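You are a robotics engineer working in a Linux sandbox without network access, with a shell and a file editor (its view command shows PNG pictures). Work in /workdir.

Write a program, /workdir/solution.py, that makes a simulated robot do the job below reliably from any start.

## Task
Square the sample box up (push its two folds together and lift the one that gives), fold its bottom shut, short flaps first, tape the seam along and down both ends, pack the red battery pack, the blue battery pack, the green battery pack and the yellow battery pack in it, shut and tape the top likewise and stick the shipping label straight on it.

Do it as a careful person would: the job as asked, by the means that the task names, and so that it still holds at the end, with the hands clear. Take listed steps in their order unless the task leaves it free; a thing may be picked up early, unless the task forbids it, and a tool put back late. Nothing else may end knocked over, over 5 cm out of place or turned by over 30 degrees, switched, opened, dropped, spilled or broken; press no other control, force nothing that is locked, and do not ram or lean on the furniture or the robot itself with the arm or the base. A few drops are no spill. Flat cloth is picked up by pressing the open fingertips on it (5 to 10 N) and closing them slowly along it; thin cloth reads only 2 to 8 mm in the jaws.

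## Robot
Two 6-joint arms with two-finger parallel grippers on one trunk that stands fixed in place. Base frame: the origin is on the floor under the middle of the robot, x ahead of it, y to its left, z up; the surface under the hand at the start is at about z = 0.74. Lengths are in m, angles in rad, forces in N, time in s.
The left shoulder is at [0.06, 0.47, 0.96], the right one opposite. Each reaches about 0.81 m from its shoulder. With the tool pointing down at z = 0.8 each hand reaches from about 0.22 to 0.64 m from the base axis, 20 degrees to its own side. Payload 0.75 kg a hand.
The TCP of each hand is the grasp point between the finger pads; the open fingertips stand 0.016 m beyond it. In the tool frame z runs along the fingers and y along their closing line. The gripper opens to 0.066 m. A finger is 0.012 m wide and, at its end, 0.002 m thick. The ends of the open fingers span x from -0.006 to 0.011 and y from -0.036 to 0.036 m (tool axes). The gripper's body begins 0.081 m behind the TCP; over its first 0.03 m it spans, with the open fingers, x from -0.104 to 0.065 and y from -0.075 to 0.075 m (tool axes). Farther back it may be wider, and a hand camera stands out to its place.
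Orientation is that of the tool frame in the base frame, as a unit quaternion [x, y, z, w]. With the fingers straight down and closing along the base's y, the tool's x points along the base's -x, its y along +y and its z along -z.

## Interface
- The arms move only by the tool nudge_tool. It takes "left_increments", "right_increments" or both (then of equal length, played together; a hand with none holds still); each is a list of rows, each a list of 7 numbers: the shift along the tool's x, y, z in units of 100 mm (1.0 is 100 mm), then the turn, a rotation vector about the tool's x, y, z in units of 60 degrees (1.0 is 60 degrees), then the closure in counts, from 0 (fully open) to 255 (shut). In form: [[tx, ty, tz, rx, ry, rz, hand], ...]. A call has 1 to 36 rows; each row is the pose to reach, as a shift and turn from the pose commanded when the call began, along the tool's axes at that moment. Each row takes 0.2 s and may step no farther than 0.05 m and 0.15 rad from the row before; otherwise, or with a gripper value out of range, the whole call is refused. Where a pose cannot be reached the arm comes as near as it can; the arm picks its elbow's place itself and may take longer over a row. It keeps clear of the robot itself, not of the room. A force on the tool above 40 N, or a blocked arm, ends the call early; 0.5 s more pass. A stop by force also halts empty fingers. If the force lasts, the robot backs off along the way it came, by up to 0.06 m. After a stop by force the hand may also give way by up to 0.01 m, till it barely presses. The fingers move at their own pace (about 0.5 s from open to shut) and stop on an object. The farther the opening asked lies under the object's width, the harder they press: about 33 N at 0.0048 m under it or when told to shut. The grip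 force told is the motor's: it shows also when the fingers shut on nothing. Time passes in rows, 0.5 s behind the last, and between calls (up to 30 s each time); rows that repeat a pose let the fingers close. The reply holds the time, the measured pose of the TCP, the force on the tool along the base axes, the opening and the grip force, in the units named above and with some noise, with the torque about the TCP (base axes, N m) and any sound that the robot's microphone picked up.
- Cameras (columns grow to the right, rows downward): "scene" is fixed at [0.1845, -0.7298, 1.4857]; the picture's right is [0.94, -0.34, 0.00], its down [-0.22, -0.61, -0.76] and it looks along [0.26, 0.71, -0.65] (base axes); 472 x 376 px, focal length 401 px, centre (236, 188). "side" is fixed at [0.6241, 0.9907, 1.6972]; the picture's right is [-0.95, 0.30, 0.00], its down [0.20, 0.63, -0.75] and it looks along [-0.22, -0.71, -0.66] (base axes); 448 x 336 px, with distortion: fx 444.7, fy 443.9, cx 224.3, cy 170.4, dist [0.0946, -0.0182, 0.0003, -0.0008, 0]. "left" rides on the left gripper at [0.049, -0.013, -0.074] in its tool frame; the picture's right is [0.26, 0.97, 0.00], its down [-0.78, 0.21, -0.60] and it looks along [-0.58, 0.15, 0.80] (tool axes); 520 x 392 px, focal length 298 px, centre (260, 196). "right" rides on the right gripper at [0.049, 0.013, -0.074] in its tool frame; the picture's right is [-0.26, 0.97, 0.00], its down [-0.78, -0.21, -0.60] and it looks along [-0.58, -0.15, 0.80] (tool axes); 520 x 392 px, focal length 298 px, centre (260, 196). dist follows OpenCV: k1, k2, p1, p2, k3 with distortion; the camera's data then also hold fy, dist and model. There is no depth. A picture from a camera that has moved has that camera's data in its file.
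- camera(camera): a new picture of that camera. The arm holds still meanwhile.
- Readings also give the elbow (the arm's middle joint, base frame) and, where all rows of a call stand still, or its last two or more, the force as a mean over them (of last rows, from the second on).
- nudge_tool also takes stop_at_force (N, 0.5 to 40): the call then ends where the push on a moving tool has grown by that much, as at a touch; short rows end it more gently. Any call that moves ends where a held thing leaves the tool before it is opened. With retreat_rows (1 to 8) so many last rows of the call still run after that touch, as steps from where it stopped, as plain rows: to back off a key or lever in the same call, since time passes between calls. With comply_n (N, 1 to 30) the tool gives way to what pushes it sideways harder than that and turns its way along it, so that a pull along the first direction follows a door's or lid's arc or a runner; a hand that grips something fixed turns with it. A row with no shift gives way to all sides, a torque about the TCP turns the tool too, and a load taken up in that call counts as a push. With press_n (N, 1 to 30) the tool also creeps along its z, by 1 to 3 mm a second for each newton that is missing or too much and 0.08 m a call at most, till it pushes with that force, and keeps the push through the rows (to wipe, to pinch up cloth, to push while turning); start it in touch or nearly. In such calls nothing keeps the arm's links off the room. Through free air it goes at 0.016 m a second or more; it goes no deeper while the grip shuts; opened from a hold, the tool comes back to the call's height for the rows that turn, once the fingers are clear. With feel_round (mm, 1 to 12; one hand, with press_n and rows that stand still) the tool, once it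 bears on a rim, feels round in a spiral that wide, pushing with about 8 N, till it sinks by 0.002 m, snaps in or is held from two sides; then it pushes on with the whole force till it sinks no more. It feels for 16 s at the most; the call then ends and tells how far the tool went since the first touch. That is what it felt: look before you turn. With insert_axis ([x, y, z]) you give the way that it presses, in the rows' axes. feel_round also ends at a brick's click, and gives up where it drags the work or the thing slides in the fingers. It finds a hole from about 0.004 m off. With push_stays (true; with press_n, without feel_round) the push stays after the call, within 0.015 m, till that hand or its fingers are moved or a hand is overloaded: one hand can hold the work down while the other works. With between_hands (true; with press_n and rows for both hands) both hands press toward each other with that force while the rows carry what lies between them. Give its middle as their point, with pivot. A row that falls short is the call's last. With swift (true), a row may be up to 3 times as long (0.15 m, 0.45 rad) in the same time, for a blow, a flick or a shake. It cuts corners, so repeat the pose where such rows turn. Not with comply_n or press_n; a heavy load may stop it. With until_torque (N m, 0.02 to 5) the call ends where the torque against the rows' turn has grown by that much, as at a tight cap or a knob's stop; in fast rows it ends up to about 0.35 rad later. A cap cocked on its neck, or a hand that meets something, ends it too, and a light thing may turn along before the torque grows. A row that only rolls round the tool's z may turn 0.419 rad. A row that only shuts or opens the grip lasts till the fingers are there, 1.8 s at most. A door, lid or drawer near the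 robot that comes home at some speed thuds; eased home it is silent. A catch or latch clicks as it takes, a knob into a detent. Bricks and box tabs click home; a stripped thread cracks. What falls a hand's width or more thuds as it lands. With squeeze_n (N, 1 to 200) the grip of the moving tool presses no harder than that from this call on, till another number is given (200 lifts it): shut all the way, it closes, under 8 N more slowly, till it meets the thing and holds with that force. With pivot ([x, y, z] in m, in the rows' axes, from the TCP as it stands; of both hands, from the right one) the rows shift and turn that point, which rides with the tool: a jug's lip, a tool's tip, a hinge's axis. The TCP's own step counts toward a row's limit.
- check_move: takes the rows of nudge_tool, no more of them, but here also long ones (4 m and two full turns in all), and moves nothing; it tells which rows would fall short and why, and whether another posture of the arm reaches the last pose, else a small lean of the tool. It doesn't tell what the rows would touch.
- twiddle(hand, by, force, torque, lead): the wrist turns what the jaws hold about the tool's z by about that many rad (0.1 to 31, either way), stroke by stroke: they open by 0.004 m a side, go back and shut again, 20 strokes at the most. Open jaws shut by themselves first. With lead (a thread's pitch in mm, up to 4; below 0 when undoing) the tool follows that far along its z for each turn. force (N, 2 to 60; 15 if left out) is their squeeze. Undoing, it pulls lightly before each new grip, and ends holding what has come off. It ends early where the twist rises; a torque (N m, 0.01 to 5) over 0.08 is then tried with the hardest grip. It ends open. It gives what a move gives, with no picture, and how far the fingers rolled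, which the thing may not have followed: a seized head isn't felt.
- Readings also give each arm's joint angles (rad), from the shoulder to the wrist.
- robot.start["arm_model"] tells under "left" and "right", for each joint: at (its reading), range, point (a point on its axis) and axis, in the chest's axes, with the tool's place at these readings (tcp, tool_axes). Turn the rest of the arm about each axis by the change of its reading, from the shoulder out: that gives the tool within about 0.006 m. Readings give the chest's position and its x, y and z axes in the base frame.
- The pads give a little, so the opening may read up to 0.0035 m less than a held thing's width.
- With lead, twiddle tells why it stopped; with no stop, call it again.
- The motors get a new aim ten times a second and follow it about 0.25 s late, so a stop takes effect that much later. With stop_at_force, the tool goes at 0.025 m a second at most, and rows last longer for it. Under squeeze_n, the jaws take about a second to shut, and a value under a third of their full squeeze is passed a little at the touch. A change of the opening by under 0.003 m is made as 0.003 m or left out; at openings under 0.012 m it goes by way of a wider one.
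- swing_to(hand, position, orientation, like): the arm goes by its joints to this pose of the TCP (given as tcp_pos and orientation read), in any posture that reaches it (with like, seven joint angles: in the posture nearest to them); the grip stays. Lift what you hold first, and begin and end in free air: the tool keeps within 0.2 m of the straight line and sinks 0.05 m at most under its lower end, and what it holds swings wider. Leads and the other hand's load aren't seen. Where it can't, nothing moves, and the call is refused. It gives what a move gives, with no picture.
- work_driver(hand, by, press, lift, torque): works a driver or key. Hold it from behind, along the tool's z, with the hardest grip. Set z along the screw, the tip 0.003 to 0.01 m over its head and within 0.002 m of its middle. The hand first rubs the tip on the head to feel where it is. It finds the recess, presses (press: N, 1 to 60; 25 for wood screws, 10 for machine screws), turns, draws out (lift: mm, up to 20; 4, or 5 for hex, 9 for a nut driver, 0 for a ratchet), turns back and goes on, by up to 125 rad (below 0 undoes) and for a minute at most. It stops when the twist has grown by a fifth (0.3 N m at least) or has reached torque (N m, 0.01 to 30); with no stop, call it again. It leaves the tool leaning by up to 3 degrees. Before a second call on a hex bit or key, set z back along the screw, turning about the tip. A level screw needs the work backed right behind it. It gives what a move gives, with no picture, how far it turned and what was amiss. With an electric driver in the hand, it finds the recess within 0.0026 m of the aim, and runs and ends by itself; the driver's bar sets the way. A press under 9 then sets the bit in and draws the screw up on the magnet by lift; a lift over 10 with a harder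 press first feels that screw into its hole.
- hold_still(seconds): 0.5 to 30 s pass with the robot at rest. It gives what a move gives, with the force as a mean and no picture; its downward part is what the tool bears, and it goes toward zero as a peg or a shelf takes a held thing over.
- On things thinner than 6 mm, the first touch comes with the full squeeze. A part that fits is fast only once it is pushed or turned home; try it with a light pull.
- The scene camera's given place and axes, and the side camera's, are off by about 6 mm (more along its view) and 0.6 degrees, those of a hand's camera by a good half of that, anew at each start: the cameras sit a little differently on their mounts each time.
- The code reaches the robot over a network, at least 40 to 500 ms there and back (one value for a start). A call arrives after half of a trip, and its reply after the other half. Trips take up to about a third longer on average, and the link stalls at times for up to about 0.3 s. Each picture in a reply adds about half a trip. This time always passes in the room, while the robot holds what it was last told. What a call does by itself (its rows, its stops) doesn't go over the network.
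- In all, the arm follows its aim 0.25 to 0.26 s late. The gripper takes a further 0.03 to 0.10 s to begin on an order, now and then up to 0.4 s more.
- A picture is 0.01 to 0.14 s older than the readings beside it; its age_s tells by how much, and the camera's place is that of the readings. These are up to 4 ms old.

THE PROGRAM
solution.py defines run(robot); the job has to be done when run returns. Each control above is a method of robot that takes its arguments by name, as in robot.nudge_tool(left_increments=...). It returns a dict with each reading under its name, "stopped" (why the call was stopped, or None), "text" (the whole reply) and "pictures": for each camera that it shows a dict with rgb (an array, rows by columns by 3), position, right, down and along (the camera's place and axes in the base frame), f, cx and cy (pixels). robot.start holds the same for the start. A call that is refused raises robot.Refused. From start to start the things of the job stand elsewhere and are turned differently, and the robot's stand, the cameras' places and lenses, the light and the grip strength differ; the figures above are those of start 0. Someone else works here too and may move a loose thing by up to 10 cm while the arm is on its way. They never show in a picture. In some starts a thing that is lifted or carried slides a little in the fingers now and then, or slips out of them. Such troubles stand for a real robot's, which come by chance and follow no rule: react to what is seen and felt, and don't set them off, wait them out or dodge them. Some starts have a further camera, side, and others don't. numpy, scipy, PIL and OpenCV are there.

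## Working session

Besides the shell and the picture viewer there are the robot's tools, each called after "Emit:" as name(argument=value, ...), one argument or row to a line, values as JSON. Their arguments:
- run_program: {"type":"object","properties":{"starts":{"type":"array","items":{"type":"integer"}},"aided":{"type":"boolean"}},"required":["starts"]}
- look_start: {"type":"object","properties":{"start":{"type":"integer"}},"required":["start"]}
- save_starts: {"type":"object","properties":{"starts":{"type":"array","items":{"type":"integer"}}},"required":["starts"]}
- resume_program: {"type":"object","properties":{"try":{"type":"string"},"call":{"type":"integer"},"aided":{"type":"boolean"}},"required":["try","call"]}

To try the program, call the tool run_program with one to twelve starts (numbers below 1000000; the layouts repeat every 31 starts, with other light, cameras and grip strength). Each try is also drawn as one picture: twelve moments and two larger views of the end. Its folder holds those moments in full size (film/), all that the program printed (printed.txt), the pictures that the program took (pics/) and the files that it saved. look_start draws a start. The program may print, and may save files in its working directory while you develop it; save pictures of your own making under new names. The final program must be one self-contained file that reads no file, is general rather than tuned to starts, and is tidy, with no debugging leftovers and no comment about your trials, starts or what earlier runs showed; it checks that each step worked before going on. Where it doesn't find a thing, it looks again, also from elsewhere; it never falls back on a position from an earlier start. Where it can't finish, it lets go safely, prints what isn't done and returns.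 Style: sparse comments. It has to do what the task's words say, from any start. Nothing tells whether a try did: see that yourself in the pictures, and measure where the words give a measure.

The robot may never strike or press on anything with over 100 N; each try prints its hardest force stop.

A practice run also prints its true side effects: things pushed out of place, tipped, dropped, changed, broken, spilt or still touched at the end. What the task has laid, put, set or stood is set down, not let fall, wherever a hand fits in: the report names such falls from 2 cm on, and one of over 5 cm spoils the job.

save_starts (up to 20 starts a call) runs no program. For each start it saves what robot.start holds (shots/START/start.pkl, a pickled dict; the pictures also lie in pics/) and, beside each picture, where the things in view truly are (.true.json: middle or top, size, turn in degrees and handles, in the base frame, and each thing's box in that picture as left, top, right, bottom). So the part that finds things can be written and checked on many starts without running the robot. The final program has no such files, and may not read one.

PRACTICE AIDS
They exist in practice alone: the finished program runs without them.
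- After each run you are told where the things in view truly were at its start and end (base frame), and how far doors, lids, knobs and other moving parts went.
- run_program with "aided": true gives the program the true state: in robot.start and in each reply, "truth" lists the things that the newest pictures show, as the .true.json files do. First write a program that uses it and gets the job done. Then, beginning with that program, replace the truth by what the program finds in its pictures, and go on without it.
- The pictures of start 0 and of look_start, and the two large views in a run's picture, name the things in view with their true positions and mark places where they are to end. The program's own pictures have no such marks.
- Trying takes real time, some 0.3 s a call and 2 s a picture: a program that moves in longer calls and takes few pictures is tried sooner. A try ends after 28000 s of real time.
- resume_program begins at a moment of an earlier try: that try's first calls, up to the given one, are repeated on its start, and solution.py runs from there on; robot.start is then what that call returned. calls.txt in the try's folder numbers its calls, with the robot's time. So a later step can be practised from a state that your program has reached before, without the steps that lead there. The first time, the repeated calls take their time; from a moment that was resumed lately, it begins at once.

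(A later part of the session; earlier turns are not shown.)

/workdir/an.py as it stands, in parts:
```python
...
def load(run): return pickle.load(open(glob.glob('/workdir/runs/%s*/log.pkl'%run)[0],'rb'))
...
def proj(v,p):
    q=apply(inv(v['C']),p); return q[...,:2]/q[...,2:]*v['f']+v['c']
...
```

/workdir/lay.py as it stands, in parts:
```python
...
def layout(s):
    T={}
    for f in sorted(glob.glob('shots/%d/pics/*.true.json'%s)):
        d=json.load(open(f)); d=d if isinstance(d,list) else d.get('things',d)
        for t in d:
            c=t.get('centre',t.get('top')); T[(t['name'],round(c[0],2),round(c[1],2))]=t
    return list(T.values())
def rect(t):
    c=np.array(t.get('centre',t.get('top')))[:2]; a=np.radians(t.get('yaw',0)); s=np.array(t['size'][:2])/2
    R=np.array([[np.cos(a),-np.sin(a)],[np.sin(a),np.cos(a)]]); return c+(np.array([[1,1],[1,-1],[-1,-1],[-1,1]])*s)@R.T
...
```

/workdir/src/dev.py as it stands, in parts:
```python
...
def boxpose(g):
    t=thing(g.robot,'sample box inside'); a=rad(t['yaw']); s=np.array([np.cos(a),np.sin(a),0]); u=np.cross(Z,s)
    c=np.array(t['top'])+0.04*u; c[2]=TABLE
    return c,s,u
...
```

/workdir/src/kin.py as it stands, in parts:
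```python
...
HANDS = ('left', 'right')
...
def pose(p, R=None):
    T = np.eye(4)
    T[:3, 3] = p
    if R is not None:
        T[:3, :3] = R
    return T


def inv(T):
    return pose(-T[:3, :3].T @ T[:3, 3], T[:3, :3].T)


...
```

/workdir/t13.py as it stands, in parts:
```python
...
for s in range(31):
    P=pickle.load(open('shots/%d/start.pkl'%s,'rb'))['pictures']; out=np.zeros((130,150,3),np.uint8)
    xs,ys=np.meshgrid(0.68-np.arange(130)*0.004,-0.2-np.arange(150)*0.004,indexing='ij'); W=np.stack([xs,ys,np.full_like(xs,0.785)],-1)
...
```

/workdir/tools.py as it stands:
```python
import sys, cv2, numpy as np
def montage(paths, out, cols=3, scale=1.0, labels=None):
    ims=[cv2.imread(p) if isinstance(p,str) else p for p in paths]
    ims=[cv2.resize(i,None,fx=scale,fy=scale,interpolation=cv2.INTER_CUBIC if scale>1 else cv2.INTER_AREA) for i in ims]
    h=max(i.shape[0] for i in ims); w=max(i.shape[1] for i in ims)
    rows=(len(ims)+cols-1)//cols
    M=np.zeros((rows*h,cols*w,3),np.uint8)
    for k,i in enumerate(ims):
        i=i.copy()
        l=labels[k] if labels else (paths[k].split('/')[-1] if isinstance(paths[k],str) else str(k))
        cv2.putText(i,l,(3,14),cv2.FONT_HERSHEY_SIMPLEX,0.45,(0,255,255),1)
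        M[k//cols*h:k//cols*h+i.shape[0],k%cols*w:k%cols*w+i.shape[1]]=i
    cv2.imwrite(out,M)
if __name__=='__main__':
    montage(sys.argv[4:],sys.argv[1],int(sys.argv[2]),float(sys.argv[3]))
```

View /workdir/v/a.png

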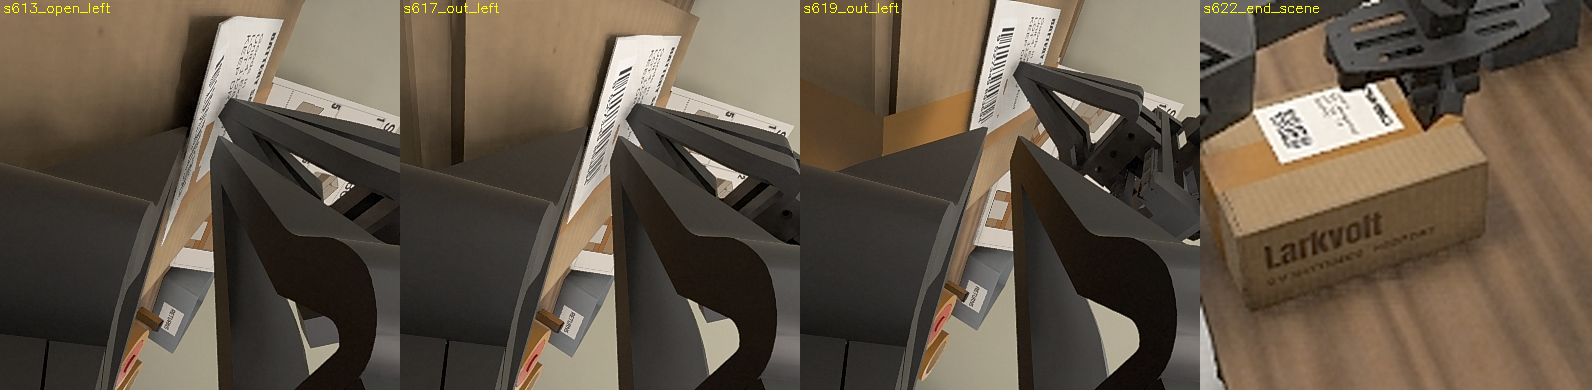

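```bash
cd /workdir; cat lay.py; cat an.py; cat ba4.py; python3 tools.py v/a.png 8 0.42 $(for i in $(seq 0 30); do ls shots/$i/pics/*scene.png; done)
```

```text
import json,glob,numpy as np,cv2
def layout(s):
    T={}
    for f in sorted(glob.glob('shots/%d/pics/*.true.json'%s)):
        d=json.load(open(f)); d=d if isinstance(d,list) else d.get('things',d)
        for t in d:
            c=t.get('centre',t.get('top')); T[(t['name'],round(c[0],2),round(c[1],2))]=t
    return list(T.values())
def rect(t):
    c=np.array(t.get('centre',t.get('top')))[:2]; a=np.radians(t.get('yaw',0)); s=np.array(t['size'][:2])/2
    R=np.array([[np.cos(a),-np.sin(a)],[np.sin(a),np.cos(a)]]); return c+(np.array([[1,1],[1,-1],[-1,-1],[-1,1]])*s)@R.T
if __name__=='__main__':
    im=np.full((560,1100,3),255,np.uint8); px=lambda p: np.c_[(0.55-p[:,1])*800,(0.85-p[:,0])*800].round().astype(np.int32)
    col={'label feeder':(0,0,0),'shipping label':(255,0,255),'red tape gun':(0,0,255),'clipboard':(0,150,0),'battery pack':(255,160,100),'spare tape roll':(0,160,255)}
    names=set()
    for s in range(31):
        for t in layout(s):
            names.add(t['name'])
            if 'size' in t and not t['name'].startswith('sample box'): cv2.polylines(im,[px(rect(t))],True,col.get(t['name'],(170,170,170)),1)
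            if t['name']=='label feeder' and t['centre'][1]<0.12: print(s,t['centre'],t['yaw'],end='; ')
    for x in np.arange(0.2,0.85,0.1): cv2.putText(im,'%.1f'%x,(0,int((0.85-x)*800)+4),0,0.4,(0,0,0))
    for y in np.arange(-0.8,0.55,0.1): cv2.putText(im,'%.1f'%y,(int((0.55-y)*800)-12,555),0,0.4,(0,0,0))
    for c,k in (((0.39,-0.11),(0,200,200)),((0.37,-0.015),(200,200,0))): cv2.polylines(im,[px(rect(dict(centre=c,yaw=14,size=(0.227,0.157))))],True,k,2)
    cv2.imwrite('v/a.png',im); print(sorted(n for n in names if not n.startswith('sample')))
exec(open('/workdir/src/kin.py').read()); exec(open('/workdir/src/rig.py').read())
import pickle,sys,glob
from tools import montage
np.set_printoptions(suppress=True,linewidth=200,precision=4)
def load(run): return pickle.load(open(glob.glob('/workdir/runs/%s*/log.pkl'%run)[0],'rb'))
def arms(cal):
    A={h:Arm(h) for h in HANDS}
    for h,(o,B,E) in pickle.load(open('/workdir/cal_%s.pkl'%cal,'rb')).items(): A[h].offsets,A[h].mount,A[h].eye=o,B,E
    return A
def views(L,A):
    V=[]
    for e in L:
        if e['call']=='camera':
            c=e['args']['camera']; p=e['reply']['pictures'][c]
            C=A[c].tool(e['q'][c])@A[c].eye if c in HANDS else pose(p['position'],np.column_stack([p['right'],p['down'],p['along']]))
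            V.append(dict(n=e['n'],cam=c,C=C,img=p['rgb'],f=p['f'],c=np.array([p['cx'],p['cy']]),truth=e['reply'].get('truth'),q=e['q']))
    return V
def proj(v,p):
    q=apply(inv(v['C']),p); return q[...,:2]/q[...,2:]*v['f']+v['c']
def ortho(v,G,xr,yr,z,res=0.0005,grid=0.01):
    xs=np.arange(*xr,res); ys=np.arange(yr[1],yr[0],-res); XX,YY=np.meshgrid(xs,ys)
    uv=(proj(v,apply(G,np.stack([XX,YY,XX*0+z],-1)))-0.5).astype(np.float32)
    im=cv2.remap(v['img'][...,::-1],uv[...,0],uv[...,1],cv2.INTER_CUBIC).copy()
    for x in np.arange(np.ceil(xr[0]/grid),xr[1]/grid):
        for y in np.arange(np.ceil(yr[0]/grid),yr[1]/grid):
            cv2.circle(im,(int(round((x*grid-xr[0])/res)),int(round((yr[1]-y*grid)/res))),2 if x%5==0 and y%5==0 else 0,(0,255,0) if x or y else (255,255,0),-1)
    return im
exec(open('src/kin.py').read())
import pickle,sys
np.set_printoptions(suppress=True,linewidth=200,precision=2)
for run in sys.argv[1:]:
  V=pickle.load(open(run+'/ba2.pkl','rb')); out={}
  for h in HANDS:
    c=Chain(h); W=[v for v in V if v['h']==h]
    M=np.mean([inv(v['T'])@v['C'] for v in W],0); M[:3,:3]=Rot.from_matrix(M[:3,:3]).as_matrix()
    for v in W: v['qq']=c.ik(v['C']@inv(M),v['q'])
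    def parts(x): return x[:6], pose(c.base+x[12:15],turn(x[15:18],1))@pose(-c.base), pose(M[:3,3]+x[6:9],turn(x[9:12],1)@M[:3,:3])
    def res(x):
        o,B,E=parts(x); r=[]
        for v in W:
            C=B@c.fk(v['qq']+o)@E
            a=apply(C,[0,0,.3])-apply(v['true'],[0,0,.3])
            r.append(np.r_[a*2000,np.degrees(rotvec(C[:3,:3]@v['true'][:3,:3].T))*8])
        return np.r_[np.ravel(r),x[6:9]/0.003,x[9:12]/0.005,x[:6]/[0.003,.01,.01,.04,.02,.04],x[12:15]/0.006,x[15:]/0.01]
    r=least_squares(res,np.zeros(18),x_scale=0.01); x=r.x; E=r.fun[:6*len(W)].reshape(-1,6)
    print(run,h,'rms',E[:,:3].std(0)/2,E[:,3:].std(0)/8,'off',np.degrees(x[:6]),'cam',x[6:9]*1000,np.degrees(x[9:12]),'base',x[12:15]*1000,np.degrees(x[15:]))
    out[h]=parts(x); print(M.round(4).tolist())
  pickle.dump(out,open('cal_%s.pkl'%run.split('start')[1],'wb'))
```

View /workdir/v/a.png

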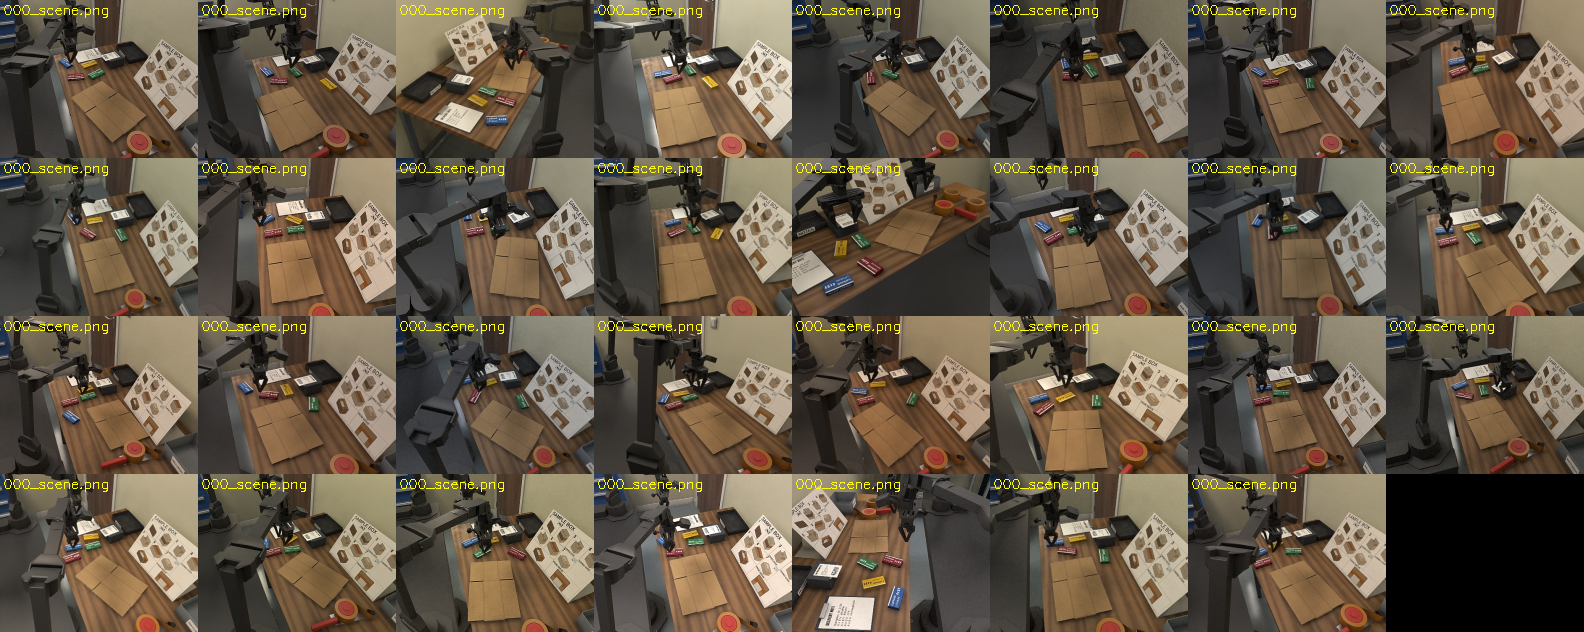

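```bash
cd /workdir; cat > t14.py <<'E'
from lay import *
col={'label feeder':(0,0,0),'shipping label':(255,0,255),'red tape gun':(0,0,255),'clipboard':(0,150,0),'battery pack':(255,100,0),'spare tape roll':(0,160,255)}
ims=[]
for s in range(31):
    im=np.full((130,262,3),255,np.uint8); px=lambda p: np.c_[(0.53-p[:,1])*200,(0.85-p[:,0])*200].round().astype(np.int32)
    for t in layout(s):
        if t['name']=='sample box inside':
            a=np.radians(t['yaw']); sv=np.array([np.cos(a),np.sin(a)]); u=np.array([-sv[1],sv[0]]); c=np.array(t['top'][:2])+0.04*u
            cv2.polylines(im,[px(rect(dict(centre=c+0.075*sv,yaw=t['yaw'],size=(0.37,0.241))))],True,(40,120,170),1)
        if 'size' in t and not t['name'].startswith('sample box'): cv2.polylines(im,[px(rect(t))],True,col.get(t['name'],(170,170,170)),1)
    cv2.polylines(im,[px(np.array([[0.24,0.11],[0.52,0.11],[0.52,-0.31],[0.24,-0.31]]))],True,(200,200,120),1)
    cv2.putText(im,str(s),(2,12),0,0.45,(0,0,0)); im[:,-1]=0; im[-1]=0; ims.append(im)
ims+=[ims[0]*0]*5
cv2.imwrite('v/a.png',np.vstack([np.hstack(ims[i:i+6]) for i in range(0,36,6)]))
seen={}
for s in range(31):
    for t in layout(s):
        if not t['name'].startswith(('sample','battery')): seen.setdefault(t['name'],[]).append(t)
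for k,v in seen.items():
    c=np.array([t.get('centre',t.get('top')) for t in v]); print(k,len(v),c.min(0),c.max(0),v[0].get('size'),v[0].get('foot_top_z'),v[0].get('yaw'),v[0].get('tilt'))
E
python3 t14.py
```

```text
shipping label 31 [ 0.562 -0.097  0.815] [0.688 0.256 0.815] [0.076, 0.114, 0.0] [0.814, 0.816] -85.0 0
clipboard 16 [0.5   0.175 0.746] [0.55  0.425 0.746] [0.16, 0.23, 0.013] [0.74, 0.753] -88.0 0
label feeder 6 [ 0.586 -0.048  0.777] [0.641 0.2   0.777] [0.12, 0.118, 0.075] [0.74, 0.815] -85.0 0
```

View /workdir/v/a.png

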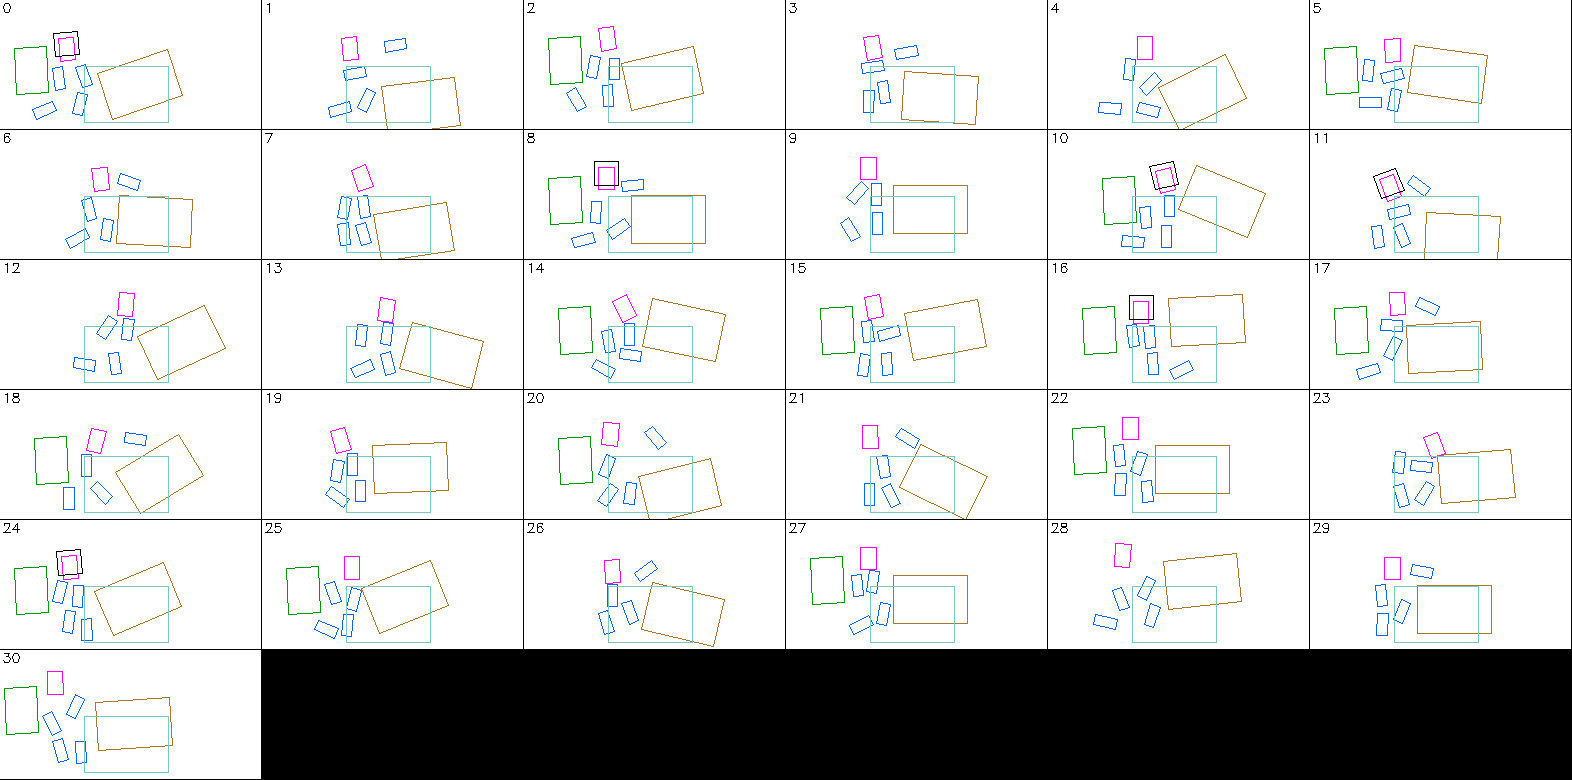

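```bash
cd /workdir; cat > t15.py <<'E'
exec(open('an.py').read())
ims=[]
for s in (0,1,7,11,12,13,16,22,23,28,30,14):
    st=pickle.load(open('shots/%d/start.pkl'%s,'rb')); p=st['pictures']['side' if 'side' in st['pictures'] else 'scene']
    v=dict(C=pose(p['position'],np.column_stack([p['right'],p['down'],p['along']])),f=p['f'],c=np.array([p['cx'],p['cy']]))
    xs=np.arange(0.85,0.1,-0.0035); ys=np.arange(0.62,-0.75,-0.0035); YY,XX=np.meshgrid(ys,xs)
    uv=proj(v,np.stack([XX,YY,XX*0+0.74],-1)).astype(np.float32); im=cv2.remap(p['rgb'][...,::-1],uv[...,0],uv[...,1],cv2.INTER_LINEAR).copy()
    for x in (0.2,0.3,0.5): im[int((0.85-x)/0.0035),::4]=(0,255,0)
    for y in (0,0.2,0.4): im[::4,int((0.62-y)/0.0035)]=(0,255,0)
    cv2.putText(im,str(s),(2,12),0,0.45,(0,255,255)); ims.append(im)
cv2.imwrite('v/a.png',np.vstack([np.hstack(ims[i:i+4]) for i in range(0,12,4)]))
E
python3 t15.py
```

```text
(no output)
```

View /workdir/v/a.png

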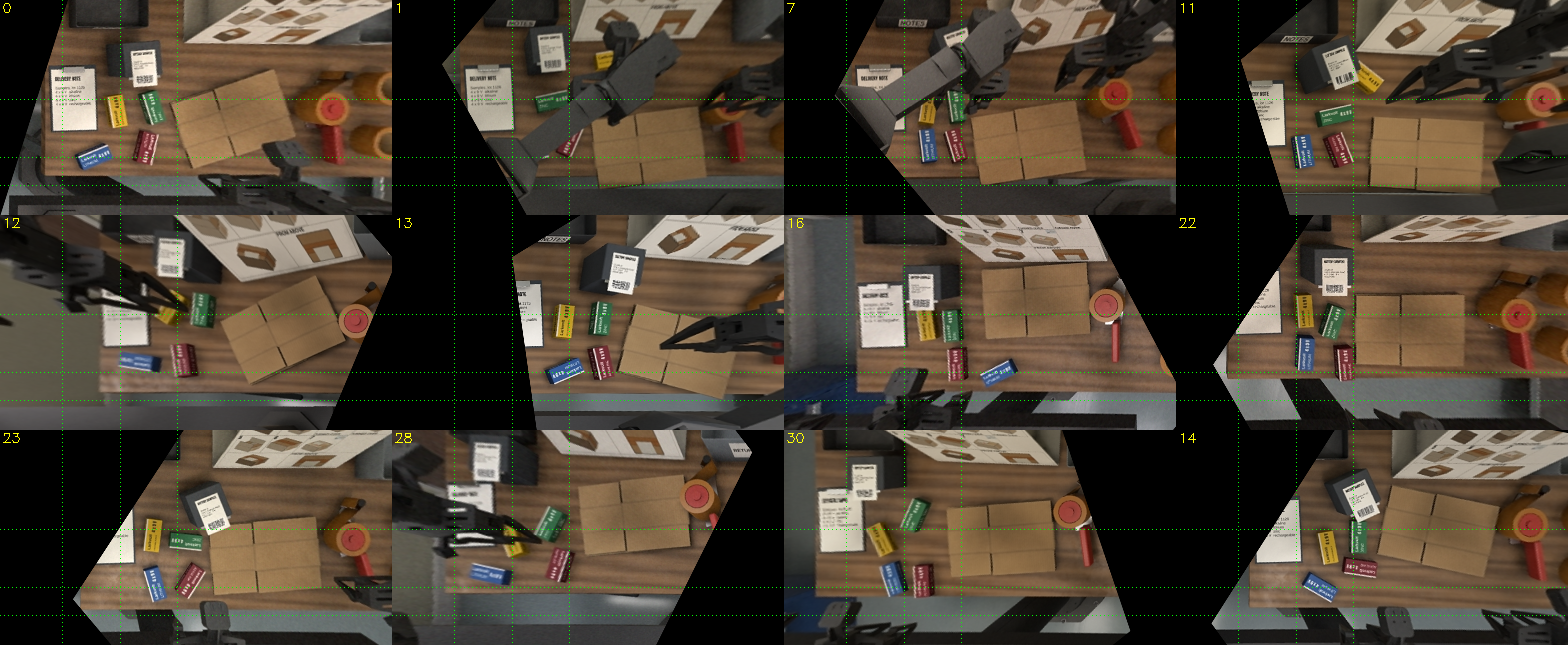

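```bash
cd /workdir; cat ba2.py | head -70; grep -n "HULL" -A6 t9.py | head -24; head -c 1500 runs/004_start0/solution.py >/dev/null; tail -22 runs/004_start0/solution.py
```

```text
exec(open('src/kin.py').read())
import pickle,sys
from scipy.ndimage import map_coordinates
np.set_printoptions(suppress=True,linewidth=200)
run=sys.argv[1]
V,P,ci,pi,uv,mask,truth=pickle.load(open(run+'/ba.pkl','rb'))
pts=[];tan=[]
for t in truth:
    if t['name'] in('battery pack','shipping label'):
        R=turn(Z,rad(t['yaw'])); s=np.array(t['size'])/2; c=np.array(t['centre'])
        K=[c+R@(s*[a,b,1]) for a,b in((1,1),(-1,1),(-1,-1),(1,-1))]
        Kb=[c+R@(s*[a,b,-1]) for a,b in((1,1),(-1,1),(-1,-1),(1,-1))]
        for k in range(4):
            for u in np.linspace(.15,.85,5):
                a,b=K[k],K[(k+1)%4]; pts.append(np.r_[a+(b-a)*u,a+(b-a)*u-Z*2*s[2]]); tan.append(unit(b-a))
pts=np.array(pts);tan=np.array(tan); out=np.cross(tan,Z)
c0=np.array([.45,.05,.75])
def proj(v,p,x):
    p=c0+np.exp(x[6])*(p-c0)@turn(x[3:6],1).T+x[:3]
    q=apply(inv(v['true']),p); return q[:,:2]/q[:,2:]*v['f']+v['c']
x=np.zeros(7)
for reach in (10,6,4,3,2):
    obs=[]
    for v in V:
        if v['n']<15: continue
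        vis=((v['true'][:3,3]-pts[:,:3])*out).sum(1)>0
        p=np.where(vis[:,None],pts[:,3:],pts[:,:3])
        a=proj(v,p,x); t=proj(v,p+tan*1e-3,x)-a; nn=np.c_[-t[:,1],t[:,0]]/np.linalg.norm(t,axis=1)[:,None]
        s=np.arange(-reach-1,reach+1.1,0.25); S=a[:,None]+nn[:,None]*s[:,None]-0.5
        im=np.log(v['img'].astype(float)+10); im=im-im.mean(2,keepdims=True)*0.7
        prof=np.stack([map_coordinates(im[...,k],[S[...,1],S[...,0]],order=1) for k in range(3)],-1)
        ok=map_coordinates(mask[v['h']],[S[...,1],S[...,0]],order=0).min(1)>0
        g=np.linalg.norm(prof[:,8:]-prof[:,:-8],axis=2); k=g.argmax(1); ok&=g.max(1)>0.15
        obs.append((v,p[ok],(a+nn*s[4:-4][k][:,None])[ok],nn[ok]))
    r=least_squares(lambda x:np.concatenate([((proj(v,p,x)-a)*nn).sum(1) for v,p,a,nn in obs]),x,loss='cauchy',f_scale=max(0.7,reach/4),x_scale=1e-3); x=r.x
    print(x.round(4),np.median(abs(r.fun)),len(r.fun))
R=turn(x[3:6],1)
for v in V:
    C=v['true']; v['true']=pose(c0+R.T@(C[:3,3]-x[:3]-c0)/np.exp(x[6]),R.T@C[:3,:3])
V=[v for v in V if v['n']>=15]
for v in V:
    del v['img']
    Tt=v['true']@inv(v['C'])@v['T']; v['Tt']=Tt
    if len(sys.argv)>2: print(v['h'][0],v['q'].round(2),'dp',((Tt[:3,3]-v['T'][:3,3])*1000).round(1),'dr',np.degrees(rotvec(Tt[:3,:3]@v['T'][:3,:3].T)).round(1),'dq',np.degrees(Chain(v['h']).ik(Tt,v['q'])-Chain(v['h']).ik(v['T'],v['q'])).round(1))
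pickle.dump(V,open(run+'/ba2.pkl','wb'))
4:HULL=np.array([[x,y,z] for x,ys,zs in ((0.065,(-.03,.03),(-.075,-.11)),(-.104,(-.025,.025),(-.10,-.13)),(-.03,(-.075,.075),(-.075,-.1)),(.03,(-.075,.075),(-.075,-.1))) for y in ys for z in zs])
5-def rate(h,P):
6-    out=[]
7-    for q in CH[h].solutions(P[0]):
8-        Q=[]
9-        for T in P:
10-            q=CH[h].ik(T,q)
--
22:    low=min(apply(T,HULL)[:,2].min() for T in P)-TABLE; gapw=((apply(G,HULL)-c)@n*k-half).min()
23-    return rate(h,P)+(low,gapw)
24-if __name__=='__main__':
25-  for y in (-0.11,-0.05):
26-   for name,z0,z1 in (('1',0.846,0.8536),('2',0.8536,0.802)):
27-    for h in HANDS:
28-        n=turn(Z,rad(14))@Y; R=[]
            p=robot.start['pictures'][h]
            M=inv(pose(robot.start[h+'_tcp_pos'],Rot.from_quat(robot.start[h+'_orientation']).as_matrix()))@pose(p['position'],np.column_stack([p['right'],p['down'],p['along']]))
            home=g.q[h].copy()
            Q=[]
            while len(Q)<30:
                q=np.array([rng.uniform(0.2,1.3),rng.uniform(-0.3,0.9),rng.uniform(0.6,2.2),rng.uniform(-1.5,1.5),rng.uniform(0.4,2.0),rng.uniform(-2.5,2.8)])
                T=c.fk(q); C=T@M
                if C[2,2]>-0.6 or not 0.92<T[2,3]<1.1 or T[0,3]>0.55 or T[0,3]<0.22: continue
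                a=C[:3,3]+C[:3,2]*(TABLE-C[2,3])/C[2,2]
                if abs(a[0]-0.45)>0.1 or not -0.15<a[1]<0.2: continue
                Q.append(q)
            Q.sort(key=lambda q:q[5]+0.0*q[3])
            for q in Q:
                q0=g.q[h]
                zs=[c.fk(q0+(q-q0)*t)[2,3] for t in np.linspace(0,1,11)]
                if min(zs)<0.88: continue
                g.joints({h:q},rest=2)
                print(h,q.round(2),(g.q[h]-q).round(3),g.last[h+'_wrist_force'])
                g.look(h)
            g.joints({h:home})
    finally:
        save()
```

```bash
cd /workdir; cat ba.py | cut -c1-230; python3 -c "
import pickle,numpy as np
for r in ('004_start0','004_start8'):
    V,P,ci,pi,uv,mask,truth=pickle.load(open('runs/'+r+'/ba.pkl','rb')); print(len(V),len(P)); h,e=np.histogram(P[:,2],np.arange(0.72,0.83,0.003)); print(dict(zip(e.round(3),h)).values())
" | sed 's/np.int64//g'
```

```text
exec(open('src/kin.py').read())
import pickle,sys
from scipy.sparse import lil_matrix
run=sys.argv[1]
L=pickle.load(open(run+'/log.pkl','rb'))
V=[]
for e in L:
    if e[0]=='cam' and e[1] in HANDS:
        p=e[2]['pictures'][e[1]]
        R=np.column_stack([p['right'],p['down'],p['along']]); u,_,vt=np.linalg.svd(R)
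        V.append(dict(h=e[1],img=p['rgb'],C=pose(p['position'],u@vt),f=p['f'],c=np.array([p['cx'],p['cy']]),q=e[4][e[1]],T=e[3][e[1]],F=e[5][e[1]+'_wrist_force'],M=e[5][e[1]+'_wrist_torque']))
mask={}
for h in HANDS:
    m=np.mean([v['img'].max(2) for v in V if v['h']==h],0); s=np.std([v['img'].max(2) for v in V if v['h']==h],0)
    mask[h]=cv2.erode(((m>65)).astype(np.uint8),np.ones((11,11)))
sift=cv2.SIFT_create(1200,contrastThreshold=0.02)
for v in V:
    g=cv2.cvtColor(v['img'],cv2.COLOR_RGB2GRAY)
    k,d=sift.detectAndCompute(g,mask[v['h']])
    v['uv']=np.array([x.pt for x in k])-0.25+0.5; v['d']=d
    r=np.c_[(v['uv']-v['c'])/v['f'],np.ones(len(k))]@v['C'][:3,:3].T
    v['xy']=v['C'][:3,3]+r*((0.755-v['C'][2,3])/r[:,2])[:,None]
bf=cv2.BFMatcher()
par={}
def find(a):
    while par.setdefault(a,a)!=a: a=par[a]
    return a
for i,a in enumerate(V):
    for j in range(i):
        b=V[j]
        m=[x[0] for x in bf.knnMatch(a['d'],b['d'],k=2) if x[0].distance<0.75*x[1].distance and np.linalg.norm(a['xy'][x[0].queryIdx]-b['xy'][x[0].trainIdx])<0.09]
        if len(m)<12: continue
        A=np.array([a['uv'][x.queryIdx] for x in m]);B=np.array([b['uv'][x.trainIdx] for x in m])
        E,ok=cv2.findEssentialMat(A,B,a['f'],tuple(a['c']),cv2.RANSAC,0.999,0.8)
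        if ok is None or ok.sum()<10: continue
        for x,o in zip(m,ok.ravel()):
            if o: par[find((i,x.queryIdx))]=find((j,x.trainIdx))
tr={}
for k in list(par): tr.setdefault(find(k),[]).append(k)
tr=[t for t in tr.values() if len(t)>=4 and len(set(i for i,_ in t))==len(t)]
tr=[t for t in tr if np.abs(np.median([V[i]['xy'][k] for i,k in t],0)[:2]-[0.45,0])[0]<0.3]
print(len(tr),'tracks')
ci=np.array([i for t in tr for i,k in t]); pi=np.array([n for n,t in enumerate(tr) for _ in t]); uv=np.array([V[i]['uv'][k] for t in tr for i,k in t])
P0=np.array([np.median([V[i]['xy'][k] for i,k in t],0) for t in tr])
C0=np.array([v['C'] for v in V]); f=V[0]['f']; c=V[0]['c']; n=len(V)
from scipy.sparse import coo_matrix, diags
from scipy.sparse.linalg import spsolve
C=C0.copy(); P=P0.copy()
for it in range(40):
    R=C[ci,:3,:3]; d=P[pi]-C[ci,:3,3]; x=np.einsum('nji,nj->ni',R,d)
    e=x[:,:2]/x[:,2:]*f+c-uv
    J=np.zeros((len(e),2,3)); J[:,0,0]=J[:,1,1]=f/x[:,2]; J[:,:,2]=-f*x[:,:2]/x[:,2:]**2
    Jp=J@R.transpose(0,2,1); Jw=np.cross(Jp,d[:,None,:])
    s=max(0.6,20*0.7**it); w=1/np.sqrt(1+(np.linalg.norm(e,axis=1)/s)**2)/0.5
    vals=np.concatenate([-Jp,Jw,Jp],2)*w[:,None,None]
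    cols=np.concatenate([ci[:,None]*6+np.arange(6),6*n+pi[:,None]*3+np.arange(3)],1)
    A=coo_matrix((vals.ravel(),(np.repeat(np.arange(2*len(e)),9),np.repeat(cols,2,0).ravel())),shape=(2*len(e),6*n+3*len(P))).tocsr()
    pw=np.r_[np.tile([1/0.02]*3+[1/0.1]*3,n),np.tile([1/0.1,1/0.1,1/0.05],len(P))]**2
    pr=np.r_[np.ravel([np.r_[C[i,:3,3]-C0[i,:3,3],rotvec(C[i,:3,:3]@C0[i,:3,:3].T)] for i in range(n)]),(P-P0).ravel()]
    dx=spsolve((A.T@A+diags(pw)).tocsc(),-(A.T@(e*w[:,None]).ravel())-pw*pr)
    for i in range(n): C[i,:3,3]+=dx[6*i:6*i+3]; C[i,:3,:3]=turn(dx[6*i+3:6*i+6],1)@C[i,:3,:3]
    P+=dx[6*n:].reshape(-1,3)
err=np.linalg.norm(e,axis=1); print('median px',np.median(err)); good=err<1.2
cnt=np.bincount(ci[good],minlength=n); print(cnt)
for v,Ci,k in zip(V,C,cnt): v['true']=Ci; v['n']=k; del v['d']
print(np.histogram(P[:,2],np.arange(0.70,0.84,0.005)))
pickle.dump((V,P,ci[good],pi[good],uv[good],mask,L[0][1]['truth']),open(run+'/ba.pkl','wb'))
61 455
dict_values([(0), (0), (1), (0), (3), (14), (30), (29), (52), (21), (25), (12), (60), (159), (5), (2), (0), (5), (1), (2), (1), (2), (3), (3), (0), (1), (0), (1), (0), (0), (2), (8), (13), (0), (0), (0)])
61 639
dict_values([(4), (2), (8), (7), (22), (34), (69), (31), (37), (24), (73), (101), (92), (12), (6), (8), (3), (4), (2), (5), (3), (0), (2), (0), (0), (1), (0), (3), (66), (14), (1), (0), (0), (1), (0), (0)])
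```

```bash
cd /workdir; cat > t16.py <<'E'
exec(open('an.py').read())
ims=[]
for h in HANDS:
    A=[pickle.load(open('shots/%d/start.pkl'%s,'rb')) for s in range(31)]
    print(h,[ (round(a['pictures'][h]['f'],1),a['pictures'][h]['cx'],a['pictures'][h]['rgb'].shape[0]) for a in A[:8]], set(k for a in A for k in a['pictures'][h]), set(a[h+'_width'] for a in A))
    Ms=[inv(pose(a[h+'_tcp_pos'],Rot.from_quat(a[h+'_orientation']).as_matrix()))@pose(a['pictures'][h]['position'],np.column_stack([a['pictures'][h][k] for k in('right','down','along')])) for a in A]
    print(np.std(Ms,0).max(), np.ptp([a['pictures'][h]['f'] for a in A]))
    m=np.mean([a['pictures'][h]['rgb'] for a in A],0)[...,::-1]
    ims.append(np.clip(m*2,0,255).astype(np.uint8))
L=pickle.load(open('runs/004_start0/log.pkl','rb'))
m=np.mean([e[2]['pictures']['left']['rgb'] for e in L if e[0]=='cam' and e[1]=='left'],0)[...,::-1]; ims.append(np.clip(m*2,0,255).astype(np.uint8))
cv2.imwrite('v/a.png',np.hstack(ims))
E
python3 t16.py
```

```text
left [(297.5, 260.0, 392), (297.5, 260.0, 392), (297.5, 260.0, 392), (297.5, 260.0, 392), (297.5, 260.0, 392), (297.5, 260.0, 392), (297.5, 260.0, 392), (297.5, 260.0, 392)] {'along', 'age_s', 'down', 'right', 'f', 'rgb', 'cx', 'position', 'cy'} {0.066, 0.0659, 0.0661}
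0.0011778636892152423 0.0
right [(297.5, 260.0, 392), (297.5, 260.0, 392), (297.5, 260.0, 392), (297.5, 260.0, 392), (297.5, 260.0, 392), (297.5, 260.0, 392), (297.5, 260.0, 392), (297.5, 260.0, 392)] {'along', 'age_s', 'down', 'right', 'f', 'rgb', 'cx', 'position', 'cy'} {0.066, 0.0659, 0.0661}
0.0012599028222141033 0.0
```

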